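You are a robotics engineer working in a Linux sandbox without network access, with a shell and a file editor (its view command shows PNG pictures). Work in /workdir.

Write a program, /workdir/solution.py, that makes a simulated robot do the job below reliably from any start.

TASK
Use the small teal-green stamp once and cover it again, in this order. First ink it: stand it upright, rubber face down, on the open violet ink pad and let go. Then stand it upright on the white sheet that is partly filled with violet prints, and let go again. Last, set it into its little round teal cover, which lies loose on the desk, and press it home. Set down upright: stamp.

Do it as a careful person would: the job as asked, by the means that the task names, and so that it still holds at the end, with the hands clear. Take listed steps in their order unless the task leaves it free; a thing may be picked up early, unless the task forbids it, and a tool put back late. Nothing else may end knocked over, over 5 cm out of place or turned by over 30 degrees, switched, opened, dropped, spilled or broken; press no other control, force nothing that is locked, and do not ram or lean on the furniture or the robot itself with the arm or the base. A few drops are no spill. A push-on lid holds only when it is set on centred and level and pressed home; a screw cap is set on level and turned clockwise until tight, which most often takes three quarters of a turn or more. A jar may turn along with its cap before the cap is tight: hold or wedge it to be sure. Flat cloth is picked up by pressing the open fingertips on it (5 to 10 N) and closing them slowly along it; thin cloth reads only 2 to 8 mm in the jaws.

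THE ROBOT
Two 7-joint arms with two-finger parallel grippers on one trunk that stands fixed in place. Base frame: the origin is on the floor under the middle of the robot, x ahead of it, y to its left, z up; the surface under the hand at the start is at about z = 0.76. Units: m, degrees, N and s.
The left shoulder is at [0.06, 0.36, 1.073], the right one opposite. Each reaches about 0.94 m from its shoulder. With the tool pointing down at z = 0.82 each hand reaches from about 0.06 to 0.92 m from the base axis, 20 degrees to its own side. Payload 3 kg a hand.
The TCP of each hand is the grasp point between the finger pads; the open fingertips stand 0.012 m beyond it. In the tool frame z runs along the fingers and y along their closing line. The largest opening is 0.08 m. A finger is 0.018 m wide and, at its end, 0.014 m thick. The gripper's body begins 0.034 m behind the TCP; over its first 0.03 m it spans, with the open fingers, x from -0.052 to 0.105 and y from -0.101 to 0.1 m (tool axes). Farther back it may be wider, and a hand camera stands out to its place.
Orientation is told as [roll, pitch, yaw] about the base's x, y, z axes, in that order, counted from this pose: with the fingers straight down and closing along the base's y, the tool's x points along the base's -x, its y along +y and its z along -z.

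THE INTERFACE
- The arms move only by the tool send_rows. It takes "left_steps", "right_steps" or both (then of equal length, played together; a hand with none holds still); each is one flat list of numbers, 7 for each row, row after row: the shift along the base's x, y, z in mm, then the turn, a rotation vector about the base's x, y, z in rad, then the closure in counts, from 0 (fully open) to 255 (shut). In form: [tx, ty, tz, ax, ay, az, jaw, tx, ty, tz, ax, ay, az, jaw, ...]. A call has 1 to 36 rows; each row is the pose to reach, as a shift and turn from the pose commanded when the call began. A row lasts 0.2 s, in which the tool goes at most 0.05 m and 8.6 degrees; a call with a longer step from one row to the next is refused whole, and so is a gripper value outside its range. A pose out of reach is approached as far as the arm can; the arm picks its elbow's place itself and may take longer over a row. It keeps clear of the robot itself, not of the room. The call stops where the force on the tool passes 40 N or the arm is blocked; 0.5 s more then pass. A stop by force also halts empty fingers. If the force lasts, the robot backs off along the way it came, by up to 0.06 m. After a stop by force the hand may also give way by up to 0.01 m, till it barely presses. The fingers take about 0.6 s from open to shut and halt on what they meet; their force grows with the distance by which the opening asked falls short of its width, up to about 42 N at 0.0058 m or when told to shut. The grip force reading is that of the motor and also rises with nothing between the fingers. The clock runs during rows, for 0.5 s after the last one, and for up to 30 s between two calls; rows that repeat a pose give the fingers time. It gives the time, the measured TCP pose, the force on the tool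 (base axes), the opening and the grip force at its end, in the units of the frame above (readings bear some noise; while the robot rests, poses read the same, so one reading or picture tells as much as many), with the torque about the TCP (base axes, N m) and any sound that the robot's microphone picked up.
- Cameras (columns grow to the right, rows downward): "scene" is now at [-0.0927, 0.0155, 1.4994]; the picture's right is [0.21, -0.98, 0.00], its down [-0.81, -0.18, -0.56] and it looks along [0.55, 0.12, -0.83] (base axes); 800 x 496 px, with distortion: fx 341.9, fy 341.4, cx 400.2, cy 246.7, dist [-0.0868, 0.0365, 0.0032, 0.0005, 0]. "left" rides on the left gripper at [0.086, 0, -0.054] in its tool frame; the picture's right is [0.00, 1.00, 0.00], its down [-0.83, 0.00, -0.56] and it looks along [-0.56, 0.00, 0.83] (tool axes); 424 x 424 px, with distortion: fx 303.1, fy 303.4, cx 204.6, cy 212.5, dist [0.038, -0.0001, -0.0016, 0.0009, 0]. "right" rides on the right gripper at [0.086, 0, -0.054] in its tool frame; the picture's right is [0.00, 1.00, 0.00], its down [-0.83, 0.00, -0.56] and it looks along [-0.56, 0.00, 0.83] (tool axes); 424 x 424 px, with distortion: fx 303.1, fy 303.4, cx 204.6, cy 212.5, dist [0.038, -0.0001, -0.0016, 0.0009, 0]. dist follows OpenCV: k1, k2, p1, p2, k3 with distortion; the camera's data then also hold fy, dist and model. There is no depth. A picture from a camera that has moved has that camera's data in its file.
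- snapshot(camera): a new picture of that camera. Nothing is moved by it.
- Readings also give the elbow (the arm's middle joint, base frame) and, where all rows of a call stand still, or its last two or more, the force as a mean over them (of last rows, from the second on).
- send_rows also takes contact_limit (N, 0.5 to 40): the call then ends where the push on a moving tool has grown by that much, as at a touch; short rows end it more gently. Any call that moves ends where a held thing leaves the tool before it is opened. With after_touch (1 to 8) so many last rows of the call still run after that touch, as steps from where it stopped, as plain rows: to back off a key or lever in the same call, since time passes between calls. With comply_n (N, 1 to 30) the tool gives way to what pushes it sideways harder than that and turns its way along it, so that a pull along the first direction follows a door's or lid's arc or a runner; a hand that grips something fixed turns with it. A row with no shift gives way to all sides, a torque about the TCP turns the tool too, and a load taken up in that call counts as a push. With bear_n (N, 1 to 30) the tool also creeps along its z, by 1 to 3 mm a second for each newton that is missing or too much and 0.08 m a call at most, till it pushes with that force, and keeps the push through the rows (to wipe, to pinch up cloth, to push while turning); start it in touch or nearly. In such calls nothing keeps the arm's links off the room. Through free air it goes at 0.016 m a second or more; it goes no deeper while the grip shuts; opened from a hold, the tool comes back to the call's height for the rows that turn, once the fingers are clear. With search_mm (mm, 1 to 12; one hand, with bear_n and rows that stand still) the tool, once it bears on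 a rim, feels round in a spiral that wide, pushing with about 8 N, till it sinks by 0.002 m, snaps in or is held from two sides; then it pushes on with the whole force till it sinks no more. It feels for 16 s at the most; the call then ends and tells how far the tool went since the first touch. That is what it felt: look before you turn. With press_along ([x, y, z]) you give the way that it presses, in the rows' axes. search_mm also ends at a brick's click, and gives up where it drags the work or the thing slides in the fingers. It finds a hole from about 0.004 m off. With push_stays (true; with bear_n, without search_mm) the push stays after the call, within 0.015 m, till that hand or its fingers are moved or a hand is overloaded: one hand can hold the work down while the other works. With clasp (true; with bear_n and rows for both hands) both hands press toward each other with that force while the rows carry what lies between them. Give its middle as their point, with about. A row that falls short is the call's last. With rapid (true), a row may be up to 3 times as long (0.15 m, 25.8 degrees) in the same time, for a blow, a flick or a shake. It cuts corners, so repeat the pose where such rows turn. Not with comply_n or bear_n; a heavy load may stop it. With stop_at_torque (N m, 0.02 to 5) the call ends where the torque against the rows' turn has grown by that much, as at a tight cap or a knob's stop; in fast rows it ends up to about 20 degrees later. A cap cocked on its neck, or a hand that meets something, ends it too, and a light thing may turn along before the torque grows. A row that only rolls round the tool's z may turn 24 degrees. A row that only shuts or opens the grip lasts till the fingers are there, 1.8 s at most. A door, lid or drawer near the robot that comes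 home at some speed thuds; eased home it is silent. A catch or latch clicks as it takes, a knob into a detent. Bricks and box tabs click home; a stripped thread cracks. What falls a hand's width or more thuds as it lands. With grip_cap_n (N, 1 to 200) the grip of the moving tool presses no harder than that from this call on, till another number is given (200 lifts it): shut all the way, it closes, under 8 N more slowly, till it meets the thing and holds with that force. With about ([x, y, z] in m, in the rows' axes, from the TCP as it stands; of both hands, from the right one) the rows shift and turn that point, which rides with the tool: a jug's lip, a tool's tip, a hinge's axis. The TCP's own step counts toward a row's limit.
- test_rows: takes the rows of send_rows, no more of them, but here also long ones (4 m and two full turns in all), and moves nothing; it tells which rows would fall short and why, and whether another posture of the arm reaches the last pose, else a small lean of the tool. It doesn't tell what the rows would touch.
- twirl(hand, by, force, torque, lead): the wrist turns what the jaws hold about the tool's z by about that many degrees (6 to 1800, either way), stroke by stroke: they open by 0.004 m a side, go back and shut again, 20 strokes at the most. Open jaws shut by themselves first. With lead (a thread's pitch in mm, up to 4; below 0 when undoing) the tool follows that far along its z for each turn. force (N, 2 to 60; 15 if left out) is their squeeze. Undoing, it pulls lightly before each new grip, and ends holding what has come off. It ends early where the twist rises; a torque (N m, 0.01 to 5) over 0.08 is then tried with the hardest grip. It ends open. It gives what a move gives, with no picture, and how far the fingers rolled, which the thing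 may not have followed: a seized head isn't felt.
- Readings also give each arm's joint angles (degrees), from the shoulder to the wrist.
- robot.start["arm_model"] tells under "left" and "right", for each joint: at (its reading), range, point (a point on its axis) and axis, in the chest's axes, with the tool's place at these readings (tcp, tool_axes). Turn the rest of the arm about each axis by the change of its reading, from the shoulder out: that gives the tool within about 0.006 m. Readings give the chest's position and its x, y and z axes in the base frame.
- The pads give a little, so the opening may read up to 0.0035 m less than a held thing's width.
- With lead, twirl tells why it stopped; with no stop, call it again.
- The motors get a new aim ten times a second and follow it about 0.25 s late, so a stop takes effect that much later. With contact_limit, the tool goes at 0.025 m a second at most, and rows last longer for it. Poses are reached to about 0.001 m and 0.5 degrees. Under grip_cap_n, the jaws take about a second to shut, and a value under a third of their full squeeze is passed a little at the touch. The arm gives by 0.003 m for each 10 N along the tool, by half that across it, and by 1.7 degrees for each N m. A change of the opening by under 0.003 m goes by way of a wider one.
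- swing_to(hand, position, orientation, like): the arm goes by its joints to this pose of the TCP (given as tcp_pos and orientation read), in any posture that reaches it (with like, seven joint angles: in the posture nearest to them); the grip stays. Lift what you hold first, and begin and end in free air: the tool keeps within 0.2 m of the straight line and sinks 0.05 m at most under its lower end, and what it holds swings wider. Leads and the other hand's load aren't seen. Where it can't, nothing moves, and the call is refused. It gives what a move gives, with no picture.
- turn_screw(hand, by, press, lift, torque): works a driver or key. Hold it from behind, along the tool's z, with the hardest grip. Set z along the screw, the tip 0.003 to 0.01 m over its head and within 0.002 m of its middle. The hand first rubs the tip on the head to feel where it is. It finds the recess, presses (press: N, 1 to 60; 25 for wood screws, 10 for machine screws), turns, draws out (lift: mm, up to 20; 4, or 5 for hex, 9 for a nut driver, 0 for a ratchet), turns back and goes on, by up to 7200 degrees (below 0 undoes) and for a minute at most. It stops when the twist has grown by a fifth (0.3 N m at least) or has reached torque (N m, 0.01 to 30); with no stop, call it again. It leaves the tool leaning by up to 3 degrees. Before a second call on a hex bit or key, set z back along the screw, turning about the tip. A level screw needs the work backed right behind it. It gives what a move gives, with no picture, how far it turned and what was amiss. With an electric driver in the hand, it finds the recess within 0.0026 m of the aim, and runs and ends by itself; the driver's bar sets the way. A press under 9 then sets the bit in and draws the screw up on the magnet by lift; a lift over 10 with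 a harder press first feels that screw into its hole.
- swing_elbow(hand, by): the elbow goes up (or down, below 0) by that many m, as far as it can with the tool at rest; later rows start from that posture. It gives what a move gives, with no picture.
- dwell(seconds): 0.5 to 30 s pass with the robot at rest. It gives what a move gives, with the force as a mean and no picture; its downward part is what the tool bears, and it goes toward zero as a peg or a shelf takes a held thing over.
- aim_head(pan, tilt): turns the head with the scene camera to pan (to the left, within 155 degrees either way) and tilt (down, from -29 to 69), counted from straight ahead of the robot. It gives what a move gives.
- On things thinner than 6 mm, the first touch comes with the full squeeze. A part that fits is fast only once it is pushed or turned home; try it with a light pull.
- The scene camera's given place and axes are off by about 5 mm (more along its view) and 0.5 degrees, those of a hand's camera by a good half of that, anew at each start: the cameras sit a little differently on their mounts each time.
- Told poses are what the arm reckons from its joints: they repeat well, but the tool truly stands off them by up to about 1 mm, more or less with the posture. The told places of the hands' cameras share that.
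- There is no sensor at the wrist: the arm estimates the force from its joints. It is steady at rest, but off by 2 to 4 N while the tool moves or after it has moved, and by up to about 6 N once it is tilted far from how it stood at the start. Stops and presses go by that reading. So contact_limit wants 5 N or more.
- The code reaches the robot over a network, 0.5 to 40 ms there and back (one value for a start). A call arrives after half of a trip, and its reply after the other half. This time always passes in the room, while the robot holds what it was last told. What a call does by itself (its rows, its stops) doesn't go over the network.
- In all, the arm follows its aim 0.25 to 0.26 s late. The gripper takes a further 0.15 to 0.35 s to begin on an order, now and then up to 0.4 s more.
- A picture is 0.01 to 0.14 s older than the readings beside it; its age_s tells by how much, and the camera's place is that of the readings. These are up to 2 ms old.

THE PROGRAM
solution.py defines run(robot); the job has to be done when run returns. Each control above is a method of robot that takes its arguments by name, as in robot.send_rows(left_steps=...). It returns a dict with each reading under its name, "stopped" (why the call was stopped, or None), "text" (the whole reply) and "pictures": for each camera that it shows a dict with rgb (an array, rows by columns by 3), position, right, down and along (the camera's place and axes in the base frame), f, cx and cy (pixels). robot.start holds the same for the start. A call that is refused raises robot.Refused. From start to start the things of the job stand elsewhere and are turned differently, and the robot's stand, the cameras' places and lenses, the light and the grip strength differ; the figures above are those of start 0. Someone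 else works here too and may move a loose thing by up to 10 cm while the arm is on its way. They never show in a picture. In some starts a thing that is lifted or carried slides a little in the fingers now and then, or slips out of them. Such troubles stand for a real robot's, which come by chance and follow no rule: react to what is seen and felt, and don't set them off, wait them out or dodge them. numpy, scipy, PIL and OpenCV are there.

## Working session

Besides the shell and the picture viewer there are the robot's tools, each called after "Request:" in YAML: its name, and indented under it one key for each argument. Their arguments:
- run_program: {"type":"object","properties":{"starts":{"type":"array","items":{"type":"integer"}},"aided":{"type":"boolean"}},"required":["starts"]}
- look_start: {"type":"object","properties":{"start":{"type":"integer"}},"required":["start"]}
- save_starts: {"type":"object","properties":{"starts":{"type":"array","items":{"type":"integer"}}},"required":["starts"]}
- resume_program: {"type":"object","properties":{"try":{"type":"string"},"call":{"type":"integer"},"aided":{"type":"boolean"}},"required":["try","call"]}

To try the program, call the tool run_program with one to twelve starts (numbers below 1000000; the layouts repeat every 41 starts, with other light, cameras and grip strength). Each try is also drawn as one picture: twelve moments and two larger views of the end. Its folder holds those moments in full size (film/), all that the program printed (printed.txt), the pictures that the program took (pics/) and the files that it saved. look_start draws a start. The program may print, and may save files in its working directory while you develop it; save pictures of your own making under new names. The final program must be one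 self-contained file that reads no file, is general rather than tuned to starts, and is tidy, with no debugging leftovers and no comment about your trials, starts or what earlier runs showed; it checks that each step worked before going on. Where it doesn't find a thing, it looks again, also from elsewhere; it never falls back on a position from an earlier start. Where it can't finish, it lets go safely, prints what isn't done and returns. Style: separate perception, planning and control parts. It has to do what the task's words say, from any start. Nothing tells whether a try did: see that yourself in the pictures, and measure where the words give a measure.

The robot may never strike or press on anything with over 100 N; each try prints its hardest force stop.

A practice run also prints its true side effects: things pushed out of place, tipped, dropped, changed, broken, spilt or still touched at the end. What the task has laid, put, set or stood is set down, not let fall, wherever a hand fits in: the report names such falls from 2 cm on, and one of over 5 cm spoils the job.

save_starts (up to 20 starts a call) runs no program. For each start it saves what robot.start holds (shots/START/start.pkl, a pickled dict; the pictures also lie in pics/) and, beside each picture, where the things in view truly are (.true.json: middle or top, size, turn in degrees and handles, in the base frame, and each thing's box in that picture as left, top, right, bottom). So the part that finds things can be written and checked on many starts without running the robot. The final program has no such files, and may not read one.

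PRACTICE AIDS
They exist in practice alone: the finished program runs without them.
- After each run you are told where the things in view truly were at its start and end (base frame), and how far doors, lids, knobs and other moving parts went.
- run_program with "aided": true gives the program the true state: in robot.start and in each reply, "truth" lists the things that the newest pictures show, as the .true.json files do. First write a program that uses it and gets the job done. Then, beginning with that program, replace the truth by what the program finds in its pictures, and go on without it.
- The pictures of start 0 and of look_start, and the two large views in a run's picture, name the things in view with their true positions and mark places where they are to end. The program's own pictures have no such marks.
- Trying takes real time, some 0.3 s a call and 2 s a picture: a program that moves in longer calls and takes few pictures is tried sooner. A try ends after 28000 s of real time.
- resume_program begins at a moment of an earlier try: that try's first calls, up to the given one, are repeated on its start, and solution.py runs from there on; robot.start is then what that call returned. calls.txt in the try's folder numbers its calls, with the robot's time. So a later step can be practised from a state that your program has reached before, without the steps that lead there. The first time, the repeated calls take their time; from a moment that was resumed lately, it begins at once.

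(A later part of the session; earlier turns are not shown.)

```bash
cd /workdir && cat src/45_things.py src/50_arm.py src/60_plan.py
```

```text
# ----------------------------------------------------------------------------
# Perception: the things of the job, as last seen
# Each has a place (None while it is lost) and finds itself anew in views.
# ----------------------------------------------------------------------------
class Thing:
    name = ""
    place = None

    def find(self, views, desk):
        """Updates the place from some views; False if they don't show the thing."""
        raise NotImplementedError

    def bears(self, stamp):
        """Whether the stamp stands where it is meant to stand on this thing."""
        return not stamp.lying and apart(stamp.foot, self.place) < 0.015 and abs(stamp.foot[2] - self.place[2]) < 0.004


class TealThing(Thing):
    shape = None
    piece = None

    def find(self, views, desk):
        piece = (self.piece and follow_piece(views[-1], self.piece)) or find_piece(views, desk, self.shape)
        self.piece = piece or self.piece
        return piece is not None


class Stamp(TealThing):
    name = "the teal stamp"
    shape = STAMP

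    @property
    def place(self):
        return self.piece and self.piece.foot


class Cover(TealThing):
    name = "the teal cover"
    shape = COVER

    @property
    def place(self):
        return self.piece and self.piece.foot + COVER_FLOOR * UP


class Pad(Thing):
    name = "the violet ink pad"

    def find(self, views, desk):
        pad = find_pad(views, Patch.covering(desk.corners(SURVEY_WIDTH), 0.002))
        if pad:
            self.place = pad.centre + PAD_HEIGHT * UP
        return pad is not None


class Sheet(Thing):
    name = "the printed sheet"
    prints = None

    def find(self, views, desk):
        if self.place is not None and on_sheet(views[-1], self.place):
            return True
        found = find_sheet(views, Patch.covering(desk.corners(SURVEY_WIDTH), 0.003))
        if found:
            self.prints, self.place = found
        return found is not None


# ----------------------------------------------------------------------------
# Planning: the arm's kinematics and shape
# A pose is [x, y, z, yaw, pitch, roll] of the TCP. The yaw counts whole turns, and a
# positive pitch raises the camera's side of the hand.
# ----------------------------------------------------------------------------
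TOOL_DOWN = np.diag([-1.0, 1.0, -1.0])
CAMERA_IN_TOOL = np.array([0.086, 0.0, -0.054])
CAMERA_LEAN = 34.0
LEAST_ELBOW_BEND = 22.0
FULL_OPENING = 0.08
GRASP_OPENING = 0.05


def tool_axes(pose):
    pose = np.asarray(pose, float)
    turn = Rotation.from_euler("ZYX", pose[..., 3:].reshape(-1, 3), degrees=True).as_matrix()
    return turn.reshape(pose.shape[:-1] + (3, 3)) @ TOOL_DOWN


def make_poses(position, yaw, pitch=0.0, roll=0.0):
    position = np.asarray(position, float)
    return np.stack(np.broadcast_arrays(*np.moveaxis(position, -1, 0), yaw, pitch, roll), -1).astype(float)


def shifted(pose, by):
    return pose + make_poses(by, 0.0)


def box_corners(xs, ys, zs):
    return np.array([(x, y, z) for x in xs for y in ys for z in zs])


def finger_solids(opening, slack=0.0):
    """Convex pieces that enclose the fingers, in the tool frame."""
    solids = []
    for side in (-1, 1):
        inner = opening / 2 - 0.001
        tip = box_corners((-0.010, 0.010), side * (inner + np.array([0, 0.017])), (-0.009, 0.013))
        root = box_corners((-0.012, 0.012), side * (inner + np.array([0.012, 0.030])), (-0.036,))
        knee = box_corners((-0.010, 0.010), side * (inner + np.array([0.004, 0.021])), (-0.008,))
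        solids += [tip, np.vstack([root, knee])]
    return [corners + slack * np.sign(corners - corners.mean(0)) for corners in solids]


def with_radius(centres, radius):
    return np.column_stack([centres, np.full(len(centres), radius)])


# Balls (x, y, z, radius) in the tool frame: palm, the box on its back, camera, flange and its plug.
HAND_BALLS = np.vstack([
    with_radius(box_corners((-0.022, 0.0, 0.022), np.linspace(-0.098, 0.098, 9), (-0.038,)), 0.004),
    with_radius(box_corners((-0.012, 0.012), (-0.085, 0.085), (-0.085,)), 0.021),
    with_radius(box_corners((-0.051,), (-0.017, 0.0, 0.017), (-0.043, -0.08)), 0.002),
    with_radius(box_corners((0.093,), (0.0,), (-0.059,)), 0.021),
    with_radius(box_corners((-0.015, 0.015), (-0.075, 0.075), (-0.12,)), 0.025),
    with_radius(box_corners((0.0,), (0.0,), (-0.125, -0.155, -0.19, -0.22, -0.25)), 0.05)])
# Balls (back from the wrist, toward the trunk, radius) and (along the elbow's axis, radius).
FOREARM_BALLS = np.array([(0, -0.005, 0.052), (0, 0.04, 0.055), (0, 0.085, 0.05), (0.07, 0.09, 0.042),
                          (0.14, 0.06, 0.048), (0.2, 0.02, 0.06), (0.26, 0, 0.06), (0.32, 0, 0.06)])
ELBOW_BALLS = np.array([(-0.06, 0.062), (0.06, 0.062)])


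def finger_balls(opening):
    return np.vstack([with_radius(box_corners((0.0,), np.array([-1, 1]) * (opening / 2 + out), (z,)), 0.011)
                      for out, z in ((0.007, 0.003), (0.018, -0.022))])


def cross_matrix(v):
    return np.cross(np.eye(3), v)


class Arm:
    """Kinematics of one arm for many postures at once (rows of joint angles in rad)."""

    def __init__(self, model, chest_position, chest_axes):
        chest = np.array(chest_axes, float).T
        self.zero = np.radians(model["at"])
        self.limits = np.radians(model["range"])
        self.limits[3, 0] = np.radians(LEAST_ELBOW_BEND)
        self.points = np.array(model["point"]) @ chest.T + chest_position
        self.axes = unit(np.array(model["axis"]) @ chest.T)
        self.tcp = chest @ model["tcp"] + chest_position
        self.tool = Rotation.from_matrix(chest @ np.array(model["tool_axes"]).T).as_matrix()
        self.shoulder = self.points[0]
        self.side = np.sign(self.shoulder[1])
        self.forearm_sign = np.sign(self.axes[4] @ (self.points[4] - self.points[3]))
        self.flange_depth = (self.tcp - self.points[5]) @ self.tool[:, 2]
        flange = self.tcp - self.flange_depth * self.tool[:, 2]
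        self.span = np.linalg.norm(np.diff([*self.points[[1, 3, 5]], flange], axis=0), axis=1).sum()
        self.crosses = [(cross_matrix(axis), cross_matrix(axis) @ cross_matrix(axis)) for axis in self.axes]

    def forward(self, q):
        """TCP, tool axes, and a point on each joint's axis with that axis."""
        turn, shift = np.tile(np.eye(3), (len(q), 1, 1)), np.zeros((len(q), 3))
        points, axes = [], []
        for point, axis, (once, twice), angle in zip(self.points, self.axes, self.crosses, (q - self.zero).T):
            points.append(turn @ point + shift)
            axes.append(turn @ axis)
            angle = angle[:, None, None]
            turn = turn @ (np.eye(3) + np.sin(angle) * once + (1 - np.cos(angle)) * twice)
            shift = points[-1] - turn @ point
        return turn @ self.tcp + shift, turn @ self.tool, np.stack(points, 1), np.stack(axes, 1)

    def follow(self, q, poses, steps=2):
        """The nearest postures that give the poses, as the robot picks them, with their frames and misses."""
        wanted = tool_axes(poses)
        for step in range(steps + 1):
            frames = tcp, tool, points, axes = self.forward(q)
            twist = 0.5 * np.cross(tool, wanted, axis=1).sum(2)
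            miss = np.hstack([poses[:, :3] - tcp, twist])
            if step == steps:
                return q, frames, np.linalg.norm(miss[:, :3], axis=1) + 0.1 * np.linalg.norm(twist, axis=1)
            jacobian = np.concatenate([np.cross(axes, tcp[:, None] - points), axes], 2)
            normal = jacobian.transpose(0, 2, 1) @ jacobian + 2e-5 * np.eye(6)
            change = (jacobian @ np.linalg.solve(normal, miss[..., None]))[..., 0]
            q = np.clip(q + np.clip(change, -0.4, 0.4), *self.limits.T)

    def may_reach(self, poses):
        """False for poses that are plainly too far away."""
        flange = poses[:, :3] - self.flange_depth * tool_axes(poses)[:, :, 2]
        return np.linalg.norm(flange - self.shoulder, axis=1) < self.span

    def slack(self, q):
        """How many degrees each posture is from the nearest end of a joint's range."""
        return np.degrees(np.minimum(q - self.limits[:, 0], self.limits[:, 1] - q).min(1))

    def balls(self, frames, tip_balls):
        """Centres and radii of balls that enclose the arm; those of tip_balls come first."""
        tcp, tool, points, axes = frames
        own = np.vstack([tip_balls, HAND_BALLS])
        back, inward = -self.forearm_sign * axes[:, None, 4], -self.side * axes[:, None, 5]
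        centres = [tcp[:, None] + own[:, :3] @ tool.transpose(0, 2, 1),
                   points[:, None, 4] + FOREARM_BALLS[:, :1] * back + FOREARM_BALLS[:, 1:2] * inward,
                   points[:, None, 3] + ELBOW_BALLS[:, :1] * axes[:, None, 3]]
        return np.concatenate(centres, 1), np.concatenate([own[:, -1], FOREARM_BALLS[:, -1], ELBOW_BALLS[:, -1]])


# ----------------------------------------------------------------------------
# Planning: clear paths
# A path is an array of poses, joined by straight lines.
# ----------------------------------------------------------------------------
LOW_THINGS = 0.013          # anything flat may lie anywhere on the desk, up to this height
WALL_DOUBT = 0.012
AMPLE_MARGIN = 0.04
UNREACHED = -9.0
CRUISE_HEIGHT = 0.10
HOVER = 0.055
GRASP_HEIGHT = 0.030
CARRY_HEIGHTS = (0.026, 0.062)
YAWS = np.arange(-270.0, 271.0, 15.0)
GRASP_PITCHES = (0.0, 18.0, -18.0, -25.0, 32.0, 44.0)


class Obstacles:
    """The desk with its walls, and a map of the heights of the tall things on it."""

    def __init__(self, desk, patch=None, heights=None):
        self.desk = desk
        self.patch = patch or Patch.covering(desk.corners(SURVEY_WIDTH), 0.004)
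        self.heights = np.zeros((self.patch.rows, self.patch.cols)) if heights is None else heights
        if self.heights.any():
            cells, nearest = ndimage.distance_transform_edt(self.heights == 0, return_indices=True)
            self.distance, self.top = cells * self.patch.cell, DESK_Z + self.heights[tuple(nearest)]
        else:
            self.distance, self.top = np.ones_like(self.heights), self.heights

    def changed(self, place, radius, height):
        """The same with another height inside a circle."""
        inside = apart(self.patch.places(), place) < radius
        return Obstacles(self.desk, self.patch, np.where(inside, height, self.heights))

    def to_tall_things(self, points):
        row, col = (np.clip(np.round(i).astype(int), 0, n - 1)
                    for i, n in zip(self.patch.index(points), self.heights.shape))
        return np.hypot(self.distance[row, col], np.maximum(points[..., 2] - self.top[row, col], 0))

    def margin(self, centres, radii, tips):
        """Free room around sets of balls. The first few, the tips, may come down to the desk."""
        walls = self.desk.room(centres) - radii - WALL_DOUBT
        things = 2.5 * (self.to_tall_things(centres) - radii)
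        floor = 3.0 * (centres[..., 2] - radii - DESK_Z - LOW_THINGS)[:, tips:]
        return np.minimum(np.minimum(walls, things).min(1), floor.min(1))


def leg_lengths(paths):
    """How long each straight piece takes, in full-speed rows."""
    legs = np.diff(paths, axis=-2)
    return np.maximum(np.linalg.norm(legs[..., :3], axis=-1) / 0.04, np.linalg.norm(legs[..., 3:], axis=-1) / 8.0)


def as_paths(*poses):
    return np.stack(np.broadcast_arrays(*poses), -2)


def placed(poses, position):
    return np.concatenate([np.broadcast_to(position, poses[..., :3].shape), poses[..., 3:]], -1)


def raised(poses, z):
    return shifted(poses, np.maximum(z - poses[..., 2:3], 0) * UP)


def risk(margin):
    return np.where(margin > 0, 60 * (1 - np.minimum(margin / AMPLE_MARGIN, 1)) ** 2, np.inf)


def all_turns(pitches):
    """Every yaw with every pitch, as poses at the origin."""
    return make_poses(np.zeros(3), YAWS[:, None], np.asarray(pitches)).reshape(-1, 6)


@dataclass(frozen=True)
class Carry:
    """How to bring the upright stamp from one place to another."""
    approach: np.ndarray        # path that ends over the grasp
    transfer: np.ndarray        # path of the lifted stamp
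    cost: float


class Planner:
    """Chooses paths for one arm, as it stands, by following them with a model of the arm."""

    def __init__(self, arm, joints, pose, opening, obstacles):
        self.arm, self.joints, self.pose, self.obstacles = arm, joints, pose, obstacles
        self.fingers = finger_balls(opening)

    def margins(self, q, frames, tips, obstacles):
        room = obstacles.margin(*self.arm.balls(frames, tips), len(tips))
        return np.minimum(room, AMPLE_MARGIN * (self.arm.slack(q) - 1) / 12)

    def trace(self, q, paths, tips, obstacles):
        """The postures at the ends of paths, and the margins on the way and at the ends.

        A path that begins in a tight spot is judged by how much tighter it gets.
        """
        q = np.broadcast_to(q, (len(paths), 7)).copy()
        last = self.margins(q, self.arm.forward(q), tips, obstacles)
        credit, least = np.maximum(0.004 - last, 0), np.full(len(q), AMPLE_MARGIN)
        live = np.ones(len(q), bool)
        for begin, end, length in zip(paths[:, :-1].swapaxes(0, 1), paths[:, 1:].swapaxes(0, 1), leg_lengths(paths).T):
            count = np.ceil(1.4 * length)
            for step in range(1, int(count.max(initial=0)) + 1):
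                on = np.flatnonzero(live & (step <= count))
                if len(on):
                    poses = begin[on] + (step / count[on])[:, None] * (end - begin)[on]
                    q[on], frames, miss = self.arm.follow(q[on], poses)
                    live[on] = miss < 0.002
                    last[on] = self.margins(q[on], frames, tips, obstacles)
                    least[on] = np.minimum(least[on], last[on] + credit[on])
        return q, np.where(live, least, UNREACHED), np.where(live, last, UNREACHED)

    def is_clear(self, *poses):
        return self.trace(self.joints, as_paths(self.pose, *poses)[None], self.fingers, self.obstacles)[1][0] > 0

    def ways(self, goals):
        """Paths to the goals: straight over the top, then with the turn made early, late or at roomy places."""
        desk = self.obstacles.desk
        start = np.broadcast_to(self.pose, goals.shape)
        first, last = raised(start, DESK_Z + CRUISE_HEIGHT), raised(goals, DESK_Z + CRUISE_HEIGHT)
        ahead, left = desk.local(self.pose[:3])
        aside = min(left, desk.wall - 0.3)
        beside, inner, behind, outer = (desk.place(a, b, max(first[0, 2], DESK_Z + height)) for a, b, height in (
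            (ahead, aside, 0.2), (desk.near + 0.1, aside, 0.2),
            (desk.near - 0.12, left, 0.34), (desk.near - 0.09, aside, 0.34)))
        middles = [(first, last), (placed(goals, first[:, :3]), last), (first, placed(start, last[:, :3])),
                   (placed(start, beside), placed(goals, beside)), (placed(start, inner), placed(goals, inner)),
                   (placed(goals, inner), last), (placed(start, inner), last),
                   (placed(start, behind), placed(start, outer))]
        return np.array([as_paths(start, first, *middle, last, goals) for middle in middles])

    def reach(self, goals):
        """For each goal the best path, the posture at its end and its cost."""
        ways = self.ways(goals)
        length = leg_lengths(ways).sum(-1)
        q, cost = np.zeros(length.shape + (7,)), np.full(length.shape, np.inf)
        q[0], least, last = self.trace(self.joints, ways[0], self.fingers, self.obstacles)
        cost[0] = length[0] + risk(least)
        hopeful = length + np.where(last == UNREACHED, 0, risk(last)) < cost[0] - 2
        hopeful[0] = False
        hopeful &= self.arm.may_reach(goals)
        q[hopeful], least, _ = self.trace(self.joints, ways[hopeful], self.fingers, self.obstacles)
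        cost[hopeful] = length[hopeful] + risk(least)
        best = np.argmin(cost, 0), np.arange(len(goals))
        return ways[best], q[best], cost[best]

    def route(self, goals, dislike=0.0):
        """The path to the best of some goals, or None."""
        paths, _, cost = self.reach(goals)
        cost = cost + dislike
        return paths[np.argmin(cost)] if np.isfinite(cost).any() else None

    def route_to_view(self, point, distance, lean=10.0, turn=0.0):
        """A path to a pose whose camera sees the point from that distance, or None.

        It looks about lean degrees off the vertical, and turn degrees off the way from the shoulder.
        """
        yaw = bearing(point - self.arm.shoulder) + turn
        leans, offs = (a.ravel() for a in np.meshgrid(lean + np.arange(0, 37, 12), np.arange(-105, 106, 15)))
        turns = make_poses(np.zeros(3), yaw + offs, CAMERA_LEAN - leans)
        along = np.array([-np.sin(np.radians(CAMERA_LEAN)), 0, np.cos(np.radians(CAMERA_LEAN))])
        goals = shifted(turns, point - tool_axes(turns) @ (CAMERA_IN_TOOL + distance * along))
        return self.route(goals, 0.6 * (leans - lean) + 0.3 * np.abs(offs))

    def route_to_rest(self, outward):
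        """A path to a high pose in front of the shoulder, as nearly that far to the arm's own side as it can be."""
        offs = np.arange(0.0, 0.36, 0.07)
        places = self.arm.shoulder + [0.36, 0, 0.03] + np.outer(self.arm.side * (outward - offs), [0, 1, 0])
        return self.route(make_poses(places, 0.0), 150 * offs)

    def stances(self, foot, turns, around):
        """Approach paths, postures and costs of holding a stamp that stands at foot."""
        grasps = shifted(turns, foot + GRASP_HEIGHT * UP)
        hovers = shifted(grasps, HOVER * UP)
        paths, q, cost = self.reach(hovers)
        on = np.isfinite(cost)
        q[on], least, _ = self.trace(q[on], as_paths(hovers, grasps)[on], finger_balls(GRASP_OPENING), around)
        cost[on] += risk(least)
        return paths, q, cost

    def transfers(self, q, grasps, ends, around):
        """For each pair of grasp and end pose the best way between them, and its cost.

        The stamp stays low and over the desk where it can, so that little comes of a slip.
        """
        sideways = np.cross(UP, unit(ends[0, :3] - grasps[0, :3] + 1e-6))
        detours = np.array([(share, turned, aside) for share in (0.3, 0.7) for turned in (share, 0.0, 1.0)
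                            for aside in (0.0, -0.05, 0.05, -0.1, 0.1, -0.16, 0.16)])
        pair = np.repeat(np.arange(len(grasps)), len(detours))
        share, turned, aside = np.tile(detours, (len(grasps), 1)).T[..., None]
        first, change = grasps[pair], (ends - grasps)[pair]
        middles = placed(first + turned * change, (first + share * change)[:, :3] + aside * sideways)
        tips = np.vstack([finger_balls(0.02), held_stamp_balls(grasps[0])])
        for height in CARRY_HEIGHTS:
            lifted = raised(as_paths(grasps[pair], middles, ends[pair]), DESK_Z + height + GRASP_HEIGHT)
            paths = np.concatenate([grasps[pair, None], lifted, ends[pair, None]], 1)
            _, least, _ = self.trace(q[pair], paths, tips, around)
            cost = leg_lengths(paths).sum(1) + risk(least) + 40 * ~around.desk.holds(middles[:, :3], 0.05)
            if np.isfinite(cost).any():
                break
        best = np.argmin(cost.reshape(len(grasps), -1), 1) + len(detours) * np.arange(len(grasps))
        return lifted[best], cost[best] + 1000 * (height - CARRY_HEIGHTS[0])

    def carry(self, foot, goal, around):
        """The best way to bring the stamp from foot to goal, or None. Around leaves the stamp out."""
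        best = None
        for pitch in GRASP_PITCHES:
            dislike = 0.5 * abs(pitch)
            if best and best.cost - leg_lengths(best.approach).sum() - leg_lengths(best.transfer).sum() < dislike:
                break
            turns = all_turns([pitch])
            approaches, q, pick_cost = self.stances(foot, turns, around)
            if not np.isfinite(pick_cost).any():
                continue
            ways, _, place_cost = self.stances(goal, turns, around)
            place_cost = place_cost - leg_lengths(ways).sum(1)
            guess = pick_cost[:, None] + place_cost + np.abs(YAWS[:, None] - YAWS) / 8.0
            pick, place = np.unravel_index(np.argsort(guess, None)[:min(12, np.isfinite(guess).sum())], guess.shape)
            if len(pick):
                grasps, ends = (shifted(turns[i], p + GRASP_HEIGHT * UP) for i, p in ((pick, foot), (place, goal)))
                transfers, cost = self.transfers(q[pick], grasps, ends, around)
                cost = cost + pick_cost[pick] + place_cost[place] + dislike
                i = np.argmin(cost)
                if cost[i] < (best.cost if best else np.inf):
                    best = Carry(approaches[pick[i]], transfers[i], cost[i])
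        return best

    def onward(self, goal):
        """The path that takes the lifted stamp to over a goal, or None."""
        turns = shifted(self.pose, goal + GRASP_HEIGHT * UP - self.pose[:3])
        for turn in (0.0, 30.0, 60.0, 100.0, 150.0):
            ends = turns + make_poses(np.zeros(3), np.unique([-turn, turn]))
            paths, cost = self.transfers(np.tile(self.joints, (len(ends), 1)), np.tile(self.pose, (len(ends), 1)),
                                         ends, self.obstacles)
            if np.isfinite(cost).any():
                return paths[np.argmin(cost)]
        return None


def held_stamp_balls(grasp):
    return with_radius(np.outer([-0.022, -0.008], UP @ tool_axes(grasp)), 0.013)


def upright_pose(pose, held, foot):
    """The pose nearest to a given one that has the held stamp upright with its foot at a point."""
    axis = tool_axes(pose) @ held.axis
    about = np.cross(axis, UP)
    tool = Rotation.from_rotvec(unit(about + 1e-12) * np.arccos(np.clip(axis[2], -1, 1))).as_matrix() @ tool_axes(pose)
    yaw, pitch, roll = Rotation.from_matrix(tool @ TOOL_DOWN).as_euler("ZYX", degrees=True)
    return make_poses(foot - tool @ held.foot, yaw + 360 * round((pose[3] - yaw) / 360), pitch, roll)


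def peeking_pose(pose):
    """A pose close by from which the camera sees, past the held stamp, what lies under this one."""
    return shifted(pose, (0.006 + 0.0007 * max(pose[4], 0)) * heading(pose[3]))
```

```bash
cd /workdir && cat src/70_hand.py src/80_job.py
```

```text
# ----------------------------------------------------------------------------
# Control: the robot's calls
# ----------------------------------------------------------------------------
ROWS_A_CALL = 20
SETTLING_ROWS = 3
GRIP_FORCE = 25.0
TOUCH_FORCE = 6.0
CREEP = 0.025               # the pace at which a row is a millimetre long


class Body:
    """The robot with its latest readings."""

    def __init__(self, robot):
        self.robot, self.readings = robot, robot.start
        self.sounds = ""

    def act(self, control, **arguments):
        try:
            self.readings = getattr(self.robot, control)(**arguments)
        except self.robot.Refused as refusal:
            raise Trouble(f"the robot refused a move ({refusal})") from refusal
        self.sounds += "".join(line for line in self.readings["text"].splitlines() if line.startswith("heard"))
        return self.readings

    def picture(self, camera):
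        return View.of(self.robot.snapshot(camera=camera)["pictures"][camera])


class Hand:
    """One arm with its gripper and camera."""

    def __init__(self, body, name):
        start = body.robot.start
        self.body, self.name = body, name
        self.arm = Arm(start["arm_model"][name], start["chest position"], start["chest axes"])
        self.aim = np.zeros(6)
        self.aim = self.pose
        self.jaws = FULL_OPENING
        told, tool = View.of(start["pictures"][name]), tool_axes(self.pose)
        self.camera_place, self.camera_axes = (told.position - self.pose[:3]) @ tool, tool.T @ told.axes
        self.correction = None

    def reading(self, what):
        return self.body.readings[f"{self.name}_{what}"]

    @property
    def pose(self):
        """The measured pose, with as many whole turns of yaw as the aim has."""
        roll, pitch, yaw = self.reading("orientation")
        return make_poses(self.reading("tcp_pos"), yaw + 360 * round((self.aim[3] - yaw) / 360), pitch, roll)

    @property
    def holding(self):
        return self.jaws == 0 and self.reading("opening") > 0.010

    def to_base(self, piece):
        return piece.moved(tool_axes(self.pose), self.pose[:3])

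    def to_tool(self, piece):
        return piece.moved(tool_axes(self.pose).T, -self.pose[:3] @ tool_axes(self.pose))

    def planner(self, obstacles):
        return Planner(self.arm, np.radians(self.reading("joint angles")), self.aim, self.reading("opening"), obstacles)

    def dress(self, view):
        """A picture of this hand's camera, placed by the measured pose and with the fingers blanked."""
        tcp, tool = self.pose[:3], tool_axes(self.pose)
        view = replace(view, position=tcp + tool @ self.camera_place, axes=tool @ self.camera_axes)
        if self.correction is not None:
            view = view.corrected(self.correction)
        slack = 0.004 if self.correction is None else 0.0
        return view.without([tcp + corners @ tool.T for corners in finger_solids(self.reading("opening"), slack)])

    def look(self):
        return self.dress(self.body.picture(self.name))

    def play(self, poses, **options):
        """Sends poses as rows. Tells why they were cut short, or None."""
        counts = float(np.clip(255 * (1 - self.jaws / FULL_OPENING), 0, 255))
        for first in range(0, len(poses), ROWS_A_CALL):
            part = np.array(poses[first:first + ROWS_A_CALL])
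            turns = Rotation.from_matrix(tool_axes(part) @ tool_axes(self.aim).T).as_rotvec()
            rows = np.column_stack([1000 * (part[:, :3] - self.aim[:3]), turns, np.full(len(part), counts)])
            stopped = self.body.act("send_rows", **{f"{self.name}_steps": rows.ravel().tolist()}, **options)["stopped"]
            self.aim = part[-1]
            if stopped:
                self.aim = self.pose
                return stopped
        return None

    def move(self, path, pace=1.0, settle=SETTLING_ROWS, **options):
        """Follows a path, halting briefly at its corners. Tells why it was cut short, or None."""
        poses, last = [], self.aim
        for goal in np.reshape(path, (-1, 6)):
            count = int(np.ceil(leg_lengths(np.array([last, goal]))[0] / pace - 1e-3))
            if count:
                poses += [*np.linspace(last, goal, count + 1)[1:], goal]
            last = goal
        return self.play(poses + [last] * settle, **options)

    def travel(self, path, pace=1.0, **options):
        """Follows a path through free air, and makes sure of having got there."""
        if path is None:
            raise Trouble(f"the {self.name} arm has no clear way")
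        stopped = self.move(path, pace, **options)
        if stopped:
            raise Trouble(f"the {self.name} arm was {stopped}")
        miss, self.aim = np.linalg.norm((self.pose - self.aim)[:3]), self.pose
        if miss > 0.004:
            raise Trouble(f"the {self.name} arm fell short")

    def feel_to(self, pose):
        """Goes slowly to a pose close to things, and stops at a touch."""
        self.travel(pose, 0.08, contact_limit=10.0)

    def open(self, width):
        self.jaws = width
        self.play([self.aim] * 5)

    def grip(self):
        """Shuts the jaws gently and tells the width of what they hold."""
        self.jaws = 0.0
        self.play([self.aim] * 7, grip_cap_n=GRIP_FORCE)
        return self.reading("opening")

    def touch_down(self, depth, force=TOUCH_FORCE):
        """Creeps down until it feels that force; False if there was nothing within that depth."""
        return bool(self.move(shifted(self.aim, -depth * UP), CREEP, settle=0, contact_limit=force))

    def raise_elbow(self):
        self.body.act("swing_elbow", hand=self.name, by=0.2)
        self.aim = self.pose


# ----------------------------------------------------------------------------
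# The job
# ----------------------------------------------------------------------------
ATTEMPTS = 8
CARRY_PACE = 0.4
LINE_UP_GAP = 0.006
PRESS_FORCE = 15.0
CALIBRATION_LOOKS = ((0.26, 10.0, -45.0), (0.15, 34.0, -45.0), (0.15, 34.0, 45.0), (0.26, 22.0, 45.0))
CLOSE_LOOKS = ((0.22, 28.0, 0.0), (0.26, 32.0, 60.0), (0.26, 32.0, -60.0))


class Job:
    def __init__(self, robot):
        self.body = Body(robot)
        self.hand, self.other = Hand(self.body, "left"), Hand(self.body, "right")
        self.stamp, self.pad, self.sheet, self.cover = Stamp(), Pad(), Sheet(), Cover()
        self.map = None             # the obstacles, without the teal stamp
        self.grasped = None         # the stamp in the tool's frame, as it was gripped
        self.held = None            # the same as it sits now
        self.origin = None          # where the stamp was last picked up

    @property
    def desk(self):
        return self.map.desk

    def planner(self, hand=None):
        """A planner for an empty hand, which keeps clear of the stamp too."""
        obstacles = self.map
        if self.stamp.piece:
            top = self.stamp.piece.surface[..., 2].max()
            obstacles = obstacles.changed(self.stamp.piece.middle, 0.014, top - DESK_Z)
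        return (hand or self.hand).planner(obstacles)

    # Looking around ---------------------------------------------------------
    def first_sight_of_desk(self):
        pictures = self.body.robot.start["pictures"]
        views = [View.of(pictures["scene"])] + [h.dress(View.of(pictures[h.name])) for h in (self.hand, self.other)]
        for pan in (0.0, 35.0, -35.0, None):
            desk = find_desk(views)
            if desk:
                return desk
            if pan is not None:
                self.body.act("aim_head", pan=pan, tilt=50.0)
                views.append(self.body.picture("scene"))
        raise Trouble("the desk is not in sight")

    def looks(self, stations):
        """Views from those stations (point, distance, lean, turn) that the empty hand can get to."""
        for station in stations:
            path = self.planner().route_to_view(*station)
            if path is not None:
                self.hand.travel(path)
                yield self.hand.look()

    def row_of_stations(self, ahead, distance, lean=10.0, turn=0.0):
        desk = self.desk
        return [(desk.place(desk.near + ahead, desk.wall - aside), distance, lean, turn)
                for aside in np.arange(0.18, 0.63, 0.11)]

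    def search(self, thing):
        """Looks for a thing where it was last seen, then all over the desk from several sides."""
        stations = [] if thing.place is None else [(thing.place, *look) for look in CLOSE_LOOKS]
        stations += self.row_of_stations(0.14, 0.3, 25.0, -50.0) + self.row_of_stations(0.38, 0.3, 25.0, 50.0)[::-1]
        stations += self.row_of_stations(0.25, 0.42, 20.0, 30.0)
        views = []
        for view in self.looks(stations):
            views.append(view)
            if thing.find(views[-5:], self.desk):
                return
        raise Trouble(f"{thing.name} is nowhere to be seen")

    def calibrate(self, earlier=()):
        """Finds out how the camera sits on the hand, from views of the prints."""
        views = [*earlier, *self.looks((self.sheet.prints, *look) for look in CALIBRATION_LOOKS)]
        self.hand.correction = calibrate(views, self.sheet.prints)

    def make_room(self):
        """Parks the idle arm and brings the working one in front of the body."""
        self.other.travel(self.planner(self.other).route_to_rest(0.14))
        self.hand.travel(self.planner().route_to_rest(-0.14))
        self.hand.raise_elbow()

    def survey(self):
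        self.map = Obstacles(self.first_sight_of_desk())
        self.make_room()
        views = list(self.looks(self.row_of_stations(0.25, 0.42)))
        self.map = Obstacles(find_desk(views) or self.desk)
        if not (views and self.sheet.find(views, self.desk)):
            self.search(self.sheet)
        self.calibrate(views[-2:])
        if self.hand.correction is not None:
            views = [view.corrected(self.hand.correction) for view in views]
        self.map = Obstacles(self.desk, self.map.patch, tall_things(views, self.desk, self.map.patch))
        for view in views:
            for piece, _ in find_pieces(view, self.desk):
                self.map = self.map.changed(piece.middle, 0.024, 0.0)
        for thing in (self.pad, self.cover, self.stamp):
            if not (views and thing.find(views, self.desk)):
                self.search(thing)

    # Picking up -------------------------------------------------------------
    def plan_carry(self, target):
        """The carry by the working hand, after a change of hands if only the other one is up to it."""
        carry = self.planner().carry(self.stamp.place, target.place, self.map)
        if carry is None and self.planner(self.other).carry(self.stamp.place, target.place, self.map):
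            self.hand, self.other = self.other, self.hand
            self.make_room()
            if self.hand.correction is None:
                self.calibrate()
            carry = self.planner().carry(self.stamp.place, target.place, self.map)
        if carry is None:
            raise Trouble(f"neither arm can bring the stamp to {target.name}")
        return carry

    def spot_stamp(self):
        """Makes sure that the stamp still stands under the open hand, and where exactly."""
        expected = self.stamp.place
        if not self.stamp.find([self.hand.look()], self.desk) or apart(self.stamp.place, expected) > 0.012 \
                or self.stamp.piece.lying:
            raise Trouble("the stamp is not standing where it was")
        return placed(self.hand.aim, self.stamp.place + GRASP_HEIGHT * UP)

    def pick_up(self, target):
        """Takes the stamp and brings it to over the target."""
        carry = self.plan_carry(target)
        hand = self.hand
        hand.jaws = GRASP_OPENING
        hand.travel(carry.approach)
        grasp = self.spot_stamp()
        hand.travel(shifted(grasp, 0.03 * UP), 0.5)
        hand.feel_to(grasp)
        hand.travel(self.spot_stamp(), 0.1)
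        if not 0.014 < hand.grip() < 0.026:
            hand.open(GRASP_OPENING)
            raise Trouble("the fingers missed the stamp")
        self.origin = self.stamp.place
        self.grasped = self.held = hand.to_tool(self.stamp.piece)
        self.look_holding()
        hand.travel([*carry.transfer[:-1], peeking_pose(carry.transfer[-1])], CARRY_PACE)

    # Setting down -----------------------------------------------------------
    def look_holding(self):
        """Sees how the stamp sits in the fingers now. Gives the view with the stamp blanked."""
        view = self.hand.look()
        stamp = find_held_stamp(view, self.hand.to_base(self.grasped))
        if stamp is None:
            raise Trouble("the stamp is not seen in the fingers")
        self.held = self.hand.to_tool(stamp)
        return view.without([stamp.surface])

    def hover_over(self, place):
        path = self.hand.planner(self.map).onward(place)
        if path is not None:
            self.hand.travel([*path[:-1], peeking_pose(path[-1])], CARRY_PACE)
        return path is not None

    def look_round(self, target):
        """Looks for the target under the lifted stamp, and then from a ring of places round about."""
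        ring = iter(target.place + 0.08 * heading(np.arange(0.0, 360.0, 60.0)))
        views = [self.look_holding()]
        while not target.find(views, self.desk):
            if not any(self.hover_over(place) for place in ring):
                return False
            views.append(self.look_holding())
        return True

    def close_in(self, target):
        """Gets the stamp over the target as it lies now."""
        for _ in range(4):
            if not self.look_round(target):
                break
            if apart(self.hand.aim, peeking_pose(placed(self.hand.aim, target.place))) < 0.02:
                return
            if not self.hover_over(target.place):
                break
        self.put_back()
        self.search(target)
        raise Trouble(f"{target.name} had to be sought with an empty hand")

    def line_up(self, foot):
        """Holds the stamp upright with its foot at a point, making up for slides in the fingers."""
        hand = self.hand
        for _ in range(3):
            stamp = hand.to_base(self.held)
            if apart(stamp.foot, foot) < 0.0006 and abs(stamp.foot[2] - foot[2]) < 0.002:
                return
            pose = upright_pose(hand.aim, self.held, foot)
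            if stamp.tilt < 2 or not hand.planner(self.map).is_clear(pose):
                pose = shifted(hand.aim, foot - stamp.foot)
            hand.feel_to(pose)
            self.look_holding()

    def set_down(self, target):
        rim = COVER_RIM - COVER_FLOOR if target is self.cover else 0.0
        self.line_up(target.place + (rim + LINE_UP_GAP) * UP)
        if not self.hand.touch_down(rim + LINE_UP_GAP + 0.012):
            raise Trouble(f"{target.name} was not felt")
        self.look_holding()
        height = self.hand.to_base(self.held).foot[2] - target.place[2]
        if abs(height) > (0.0023 if target is self.cover else 0.006):
            raise Trouble(f"the stamp came to rest {1000 * height:.0f} mm over {target.name}")

    def press_home(self):
        self.hand.touch_down(0.010, PRESS_FORCE)
        if "snap" not in self.body.sounds:
            raise Trouble("the cover did not snap on")

    def let_go(self, level):
        foot = self.hand.to_base(self.held).foot
        self.stamp.piece = Piece(STAMP, np.append(foot[:2], level), UP)
        self.hand.open(GRASP_OPENING)
        self.held = None
        self.hand.travel(shifted(self.hand.aim, HOVER * UP), 0.4)

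    def put_back(self):
        """Stands the stamp where it came from, or else right where it is."""
        self.hover_over(self.origin)
        self.hand.touch_down(self.hand.to_base(self.held).foot[2] - DESK_Z + 0.01)
        self.let_go(self.origin[2])

    def confirm(self, target):
        if target is self.cover:
            self.stamp.piece = Piece(COVERED_STAMP, self.stamp.place - COVER_FLOOR * UP, UP)
        if not (self.stamp.find([self.hand.look()], self.desk) and target.bears(self.stamp.piece)):
            raise Trouble(f"the stamp is not seen standing on {target.name}")

    # The steps --------------------------------------------------------------
    def back_off(self):
        hand = self.hand
        if hand.holding:
            hand.travel(raised(hand.aim, hand.aim[2] + DESK_Z + CARRY_HEIGHTS[0] - hand.to_base(self.held).foot[2]), 0.3)
            return
        if self.held:
            self.stamp.piece, self.held = hand.to_base(self.held), None
            hand.open(GRASP_OPENING)
        hand.travel(raised(hand.aim, DESK_Z + CRUISE_HEIGHT), 0.4)
        self.search(self.stamp)

    def bring(self, target):
        """Stands the stamp on a target and lets go, trying again after what goes wrong."""
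        for attempt in range(ATTEMPTS):
            try:
                if attempt:
                    self.back_off()
                if not self.hand.holding:
                    self.pick_up(target)
                self.close_in(target)
                self.body.sounds = ""
                self.set_down(target)
                if target is self.cover:
                    self.press_home()
                self.let_go(target.place[2])
                self.confirm(target)
                return
            except Trouble as trouble:
                print(f"On the way to {target.name}: {trouble}.")
        raise Trouble(f"{ATTEMPTS} attempts failed")

    def withdraw(self):
        """Leaves the stamp standing and the hands clear."""
        if self.hand.holding:
            self.put_back()
        if self.map:
            self.hand.travel(self.planner().route_to_rest(-0.14))


def run(robot):
    job = Job(robot)
    steps = [("ink the stamp", job.pad), ("stamp the sheet", job.sheet), ("cover the stamp", job.cover)]
    try:
        job.survey()
        while steps:
            job.bring(steps[0][1])
            print(f"Done: {steps.pop(0)[0]}.")
    except Trouble as trouble:
        print(f"Gave up: {trouble}. Not done: {', '.join(step for step, _ in steps)}.")
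    try:
        job.withdraw()
    except Trouble as trouble:
        print(f"The arm is not back at rest: {trouble}.")
```

```bash
cd /workdir && cat harness.py dev.py t9.py t13.py t12.py moves.py sheet.py
```

```text
# ---- practice only ----
import pickle as _pickle, time as _time, traceback as _traceback
np.set_printoptions(precision=1, suppress=True, linewidth=200)
_REC = [None]
class _Recorder:
    def __init__(s, robot):
        s._r = robot; s.start = robot.start; s.Refused = robot.Refused; s.log = [('start', {}, s._strip(robot.start))]
        s.truth = {}; s._note(robot.start)
    def _strip(s, reply):
        r = dict(reply); r['pictures'] = {c: {k: v for k, v in p.items() if k != 'rgb'} for c, p in reply.get('pictures', {}).items()}
        return r
    def _note(s, reply):
        t = reply.get('truth') or []
        for x in (t['things'] if isinstance(t, dict) else t): s.truth[x['name']] = x
    def __getattr__(s, name):
        f = getattr(s._r, name)
        def call(**k):
            r = f(**k); s.log.append((name, k, s._strip(r))); s._note(r)
            extra = [x for x in r['text'].split('\n') if x.startswith(('heard', 'stopped')) or 'reach' in x]
            if extra and name != 'swing_elbow': print('   [%d %s] %s' % (len(s.log) - 1, name, ' | '.join(x[:90] for x in extra)))
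            return r
        return call
def _err(piece, name):
    t = _REC[0].truth.get(name)
    return '' if not t or piece is None else 'err %s true tilt %s' % (1000 * (piece.middle - t['centre']), t.get('tilt'))
def _wrap(cls, name, after):
    f = getattr(cls, name)
    def g(self, *a, **k):
        r = f(self, *a, **k); print('  %3d %s %s' % (len(_REC[0].log) - 1, name, after(self, r, *a))); return r
    setattr(cls, name, g)
def _held(j, r):
    s = j.hand.to_base(j.held)
    return 'foot %s axis %s sup %.2f open %.1f z %.1f tilt %.1f %s' % (1000 * j.held.foot, 57.3 * j.held.axis[:2], s.support, 1000 * j.hand.reading('opening'), 1000 * (s.foot[2] - DESK_Z), s.tilt, _err(s, 'teal smile stamp'))
_wrap(Job, 'look_holding', _held)
_wrap(Job, 'calibrate', lambda j, r, *a: None if j.hand.correction is None else 1000 * j.hand.correction)
_wrap(Job, 'plan_carry', lambda j, c, t: '%s pitch %d yaw %d>%d z %.3f cost %d' % (j.hand.name, c.transfer[0, 4], c.transfer[0, 3], c.transfer[-1, 3], c.transfer[0, 2], c.cost))
Stamp.find = Cover.find = TealThing.find
_wrap(Stamp, 'find', lambda s, r, *a: 'stamp %s' % r + (' %s tilt %d sup %.2f %s' % (1000 * s.place, s.piece.tilt, s.piece.support, _err(s.piece, 'teal smile stamp')) if r else ''))
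_wrap(Cover, 'find', lambda s, r, *a: 'cover %s' % r + (' %s sup %.2f %s' % (1000 * s.place, s.piece.support, _err(s.piece, 'cover of the teal stamp')) if r else ''))
_wrap(Pad, 'find', lambda s, r, *a: 'pad %s' % r + (' %s' % (1000 * s.place) if r else ''))
_wrap(Sheet, 'find', lambda s, r, *a: 'sheet %s' % r + (' %s' % (1000 * s.place) if r else ''))
_wrap(Hand, 'touch_down', lambda h, r, *a: '%s z %.1f F %s' % (r, 1000 * (h.pose[2] - DESK_Z), h.reading('ft_force')))
_run = run
def run(robot):
    rec = _REC[0] = _Recorder(robot); t = _time.process_time()
    try: _run(rec)
    except Exception: print(_traceback.format_exc())
    finally:
        print('calls', len(rec.log), 'pictures', sum(n == 'snapshot' for n, _, _ in rec.log), 'cpu %.1f' % (_time.process_time() - t))
        _pickle.dump(rec.log, open('log.pkl', 'wb'))
import glob,pickle,json,numpy as np,cv2
src=''.join(open(f).read() for f in sorted(glob.glob('/workdir/src/*.py')))
exec(compile(src,'sol','exec'))
from geo import load,truth
def true_desk(T):
    c=np.array(T['half stamped sheet']['own_corners']); turn=bearing(c[3]-c[0])-7.0
    m=c.mean(0); a=m@heading(turn); l=m@heading(turn+90)
    return turn,a-0.623+0.44,a-0.623+1.0,l+0.591
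np.set_printoptions(precision=3,suppress=True,linewidth=200)
import os
def runlog(d):
    log=pickle.load(open(d+'/log.pkl','rb'))
    fs=sorted(glob.glob(d+'/pics/*.png'),key=lambda f:int(os.path.basename(f).split('_')[0]))
    rest=[f for f in fs if not os.path.basename(f).startswith('000_')]
    for c,p in log[0][2]['pictures'].items(): p['rgb']=cv2.imread(f'{d}/pics/000_{c}.png')[...,::-1].copy()
    for n,k,r in log[1:]:
        for c,p in r['pictures'].items():
            f=rest.pop(0); assert c in f,(f,c); p['rgb']=cv2.imread(f)[...,::-1].copy(); p['file']=f
    return log
class Fake:
    class Refused(Exception): pass
    def __init__(s,start): s.start=start
def things(r):
    t=r.get('truth') or []
    return {x['name']:x for x in (t['things'] if isinstance(t,dict) else t)}
def shots(d,corr=None):
    """[(camera, view, truth, readings, file)] for each snapshot."""
    log=runlog(d); body=Body(Fake(log[0][2])); H={n:Hand(body,n) for n in ('left','right')}; T=things(log[0][2]); out=[]
    for n,c in (corr or {}).items(): H[n].correction=c
    for n,k,r in log[1:]:
        T={**T,**things(r)}
        if n=='snapshot':
            c=k['camera']; v=View.of(r['pictures'][c])
            out.append((c,H[c].dress(v) if c in H else v,T,body.readings,r['pictures'][c]['file']))
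        elif 'left_tcp_pos' in r: body.readings=r
    return out
def save(name,im): cv2.imwrite('/workdir/v/'+name+'.png',np.clip(im,0,255).astype(np.uint8)[...,::-1] if im.ndim==3 else np.clip(im,0,255).astype(np.uint8))
def tile(ims,cols):
    ims=list(ims); h=max(i.shape[0] for i in ims); w=max(i.shape[1] for i in ims)
    ims=[np.pad(i,((0,h-i.shape[0]),(0,w-i.shape[1]),(0,0))) for i in ims]
    while len(ims)%cols: ims.append(np.zeros_like(ims[0]))
    return np.vstack([np.hstack(ims[i:i+cols]) for i in range(0,len(ims),cols)])
ST,CO,PA,SH='teal smile stamp','cover of the teal stamp','violet ink pad','half stamped sheet'
def calibrated(d):
    S=[s for s in shots(d) if s[0]=='left']; c=np.array(S[5][2][SH]['centre'])
    x=calibrate([s[1] for s in S[3:9]],c)
    return shots(d,{'left':x})
def draw(view,pieces,size=240,half=None):
    p=pieces[0]; c=view.project(p.middle); half=half or int(0.034*303/np.linalg.norm(p.middle-view.position)); k=size/(2*half)
    M=np.array([[-k,0,size/2+k*c[0]],[0,-k,size/2+k*c[1]]])
    im=view.rgb*1.4; im[~view.clear]*=[1,.6,.6]
    im=cv2.warpAffine(im,M,(size,size),flags=cv2.INTER_CUBIC)
    for p,col in zip(pieces,[(255,255,0),(255,0,255),(255,255,255)]):
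        pts,n=outline(view,p)
        for u in view.project(p.foot+pts@p.frame)@M[:,:2].T+M[:,2]: cv2.circle(im,(int(round(u[0])),int(round(u[1]))),0,col,-1)
    return im
def label(im,t):
    for i,l in enumerate(t.split('\n')): cv2.putText(im,l,(2,11+12*i),0,.38,(255,255,255))
    return im
from dev import *
import sys
def corr_of(d):
    import re
    c={}
    for l in open(d+'/printed.txt'):
        m=re.search(r'calibrate \[(.*)\]',l)
        if m: c['left' if 'left' not in c else 'right']=np.array(m.group(1).split(),float)/1000
    return c
def zoom(view,piece,k=4,w=100,h=170,edges=None):
    c=view.project(piece.middle); M=np.array([[-k,0,k*w/2+k*c[0]],[0,-k,k*h/2-40+k*c[1]]])
    im=view.rgb*1.3; im[~view.clear]*=[1,.6,.6]
    im=cv2.warpAffine(im,M,(k*w,k*h),flags=cv2.INTER_CUBIC)
    pts,n=outline(view,piece); px=view.project(piece.foot+pts@piece.frame)
    for u in px@M[:,:2].T+M[:,2]: cv2.circle(im,(int(round(u[0])),int(round(u[1]))),1,(255,255,0),-1)
    if edges:
        e,good=edges(view,px,n)
        for u in e[good]@M[:,:2].T+M[:,2]: cv2.circle(im,(int(round(u[0])),int(round(u[1]))),1,(255,0,0),-1)
    return im
def old_edges(view,px,n):
    signal = smooth(view.rgb[..., 1] - 1.15 * view.rgb[..., 0], 0.8)
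    e,s,seen=teal_edges(view,signal,px,n,4); return e,seen&(s>max(2,0.2*np.percentile(s,75)))
if __name__=='__main__':
    d='runs/011_start0'; S=shots(d,corr_of(d)); ims=[]
    for s in S:
        n=int(os.path.basename(s[4])[:3])
        if n in (32,36,40,70,77,101):
            T=s[2][ST]; p=Piece(STAMP,np.array(T['centre'])-0.02*UP,UP)
            p=fit_outline(s[1],p,(0.002,0.002,0,0,0))
            print(n,(p.middle-T['centre'])*1000,p.support)
            ims.append(label(zoom(s[1],p,edges=old_edges),str(n)))
    save('a',tile(ims,3))
from t9 import *
# crops round the stamp: run dir, call numbers
def bycall(d):
    S=shots(d,corr_of(d)); log=pickle.load(open(d+'/log.pkl','rb')); idx=[i for i,(n,_,_) in enumerate(log) if n=='snapshot']
    return dict(zip(idx,S))
if __name__=='__main__':
    ims=[]
    for a in sys.argv[1:]:
        d,calls=a.split(':'); B=bycall('runs/'+d)
        for c in map(int,calls.split(',')):
            s=B[c]; T=s[2][ST]; p=Piece(STAMP,np.array(T['centre'])-0.02*UP,UP)
            ims.append(label(draw(s[1],[p],300),d[4:]+' %d'%c))
    save('a',tile(ims,6))
from t9 import *
# in-hand fits on a recorded run, against the truth
d=sys.argv[1]; S=shots(d,corr_of(d)); g=None
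for c,v,T,R,f in S:
    o=R[c+'_orientation']; tool=tool_axes([0,0,0,o[2],o[1],o[0]]); tcp=np.array(R[c+'_tcp_pos'])
    if R[c+'_opening']>0.03: 
        g=None; last=(v,T)
        continue
    if g is None:
        p=Piece(STAMP,np.array([*last[1][ST]['centre'][:2],last[1][ST]['foot_top_z'][0]]),UP); p=fit_resting(last[0],p); print('grasp',(p.middle-last[1][ST]['centre'])*1000,p.support)
        g=p.moved(tool.T,-tcp@tool)
    s=find_held_stamp(v,g.moved(tool,tcp))
    if s is None: print(f[-12:],None); continue
    h=s.moved(tool.T,-tcp@tool)
    print(f[-12:],(h.foot*1000).round(1),(h.axis[:2]*57.3).round(1),'%.2f'%s.support,'err',(((s.foot+0.02*s.axis)-T[ST]['centre'])@tool*1000).round(1),'tilt %.1f'%s.tilt,T[ST]['tilt'])
import sys,pickle,numpy as np
from dev import things
for d in sys.argv[1:]:
    log=pickle.load(open(d+'/log.pkl','rb')); last={}; print(d)
    for i,(n,k,r) in enumerate(log):
        if 'left_tcp_pos' in r: R=r
        for name,t in things(r).items():
            c=np.array(t['centre'])
            if name in last and np.linalg.norm(c-last[name][0])>0.004 and not (name=='teal smile stamp' and min(np.linalg.norm(c-R[h+'_tcp_pos']) for h in ('left','right'))<0.03):
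                print('  ',last[name][1],'->',i,n,name,last[name][0],c,t.get('tilt'),'tcp',R['left_tcp_pos'],'t',R['time'])
            last[name]=(c,i)
import sys,cv2,glob,numpy as np,os
def sheet(files,out,cols=4,size=400,crop=None):
    ims=[]
    for f in files:
        im=cv2.imread(f)
        if 'scene' not in f: im=im[::-1,::-1]
        if crop: im=im[crop[1]:crop[3],crop[0]:crop[2]]
        im=cv2.resize(im,(size,size),interpolation=cv2.INTER_CUBIC); cv2.putText(im,os.path.basename(f)[:-4],(3,15),0,.5,(0,255,255)); ims.append(im)
    while len(ims)%cols: ims.append(np.zeros_like(ims[0]))
    cv2.imwrite(out,np.vstack([np.hstack(ims[i:i+cols]) for i in range(0,len(ims),cols)]))
if __name__=='__main__':
    fs=sorted(glob.glob(sys.argv[1]+'/pics/*.png'))[3:]
    sheet(fs,'v/a.png',5,320)
```

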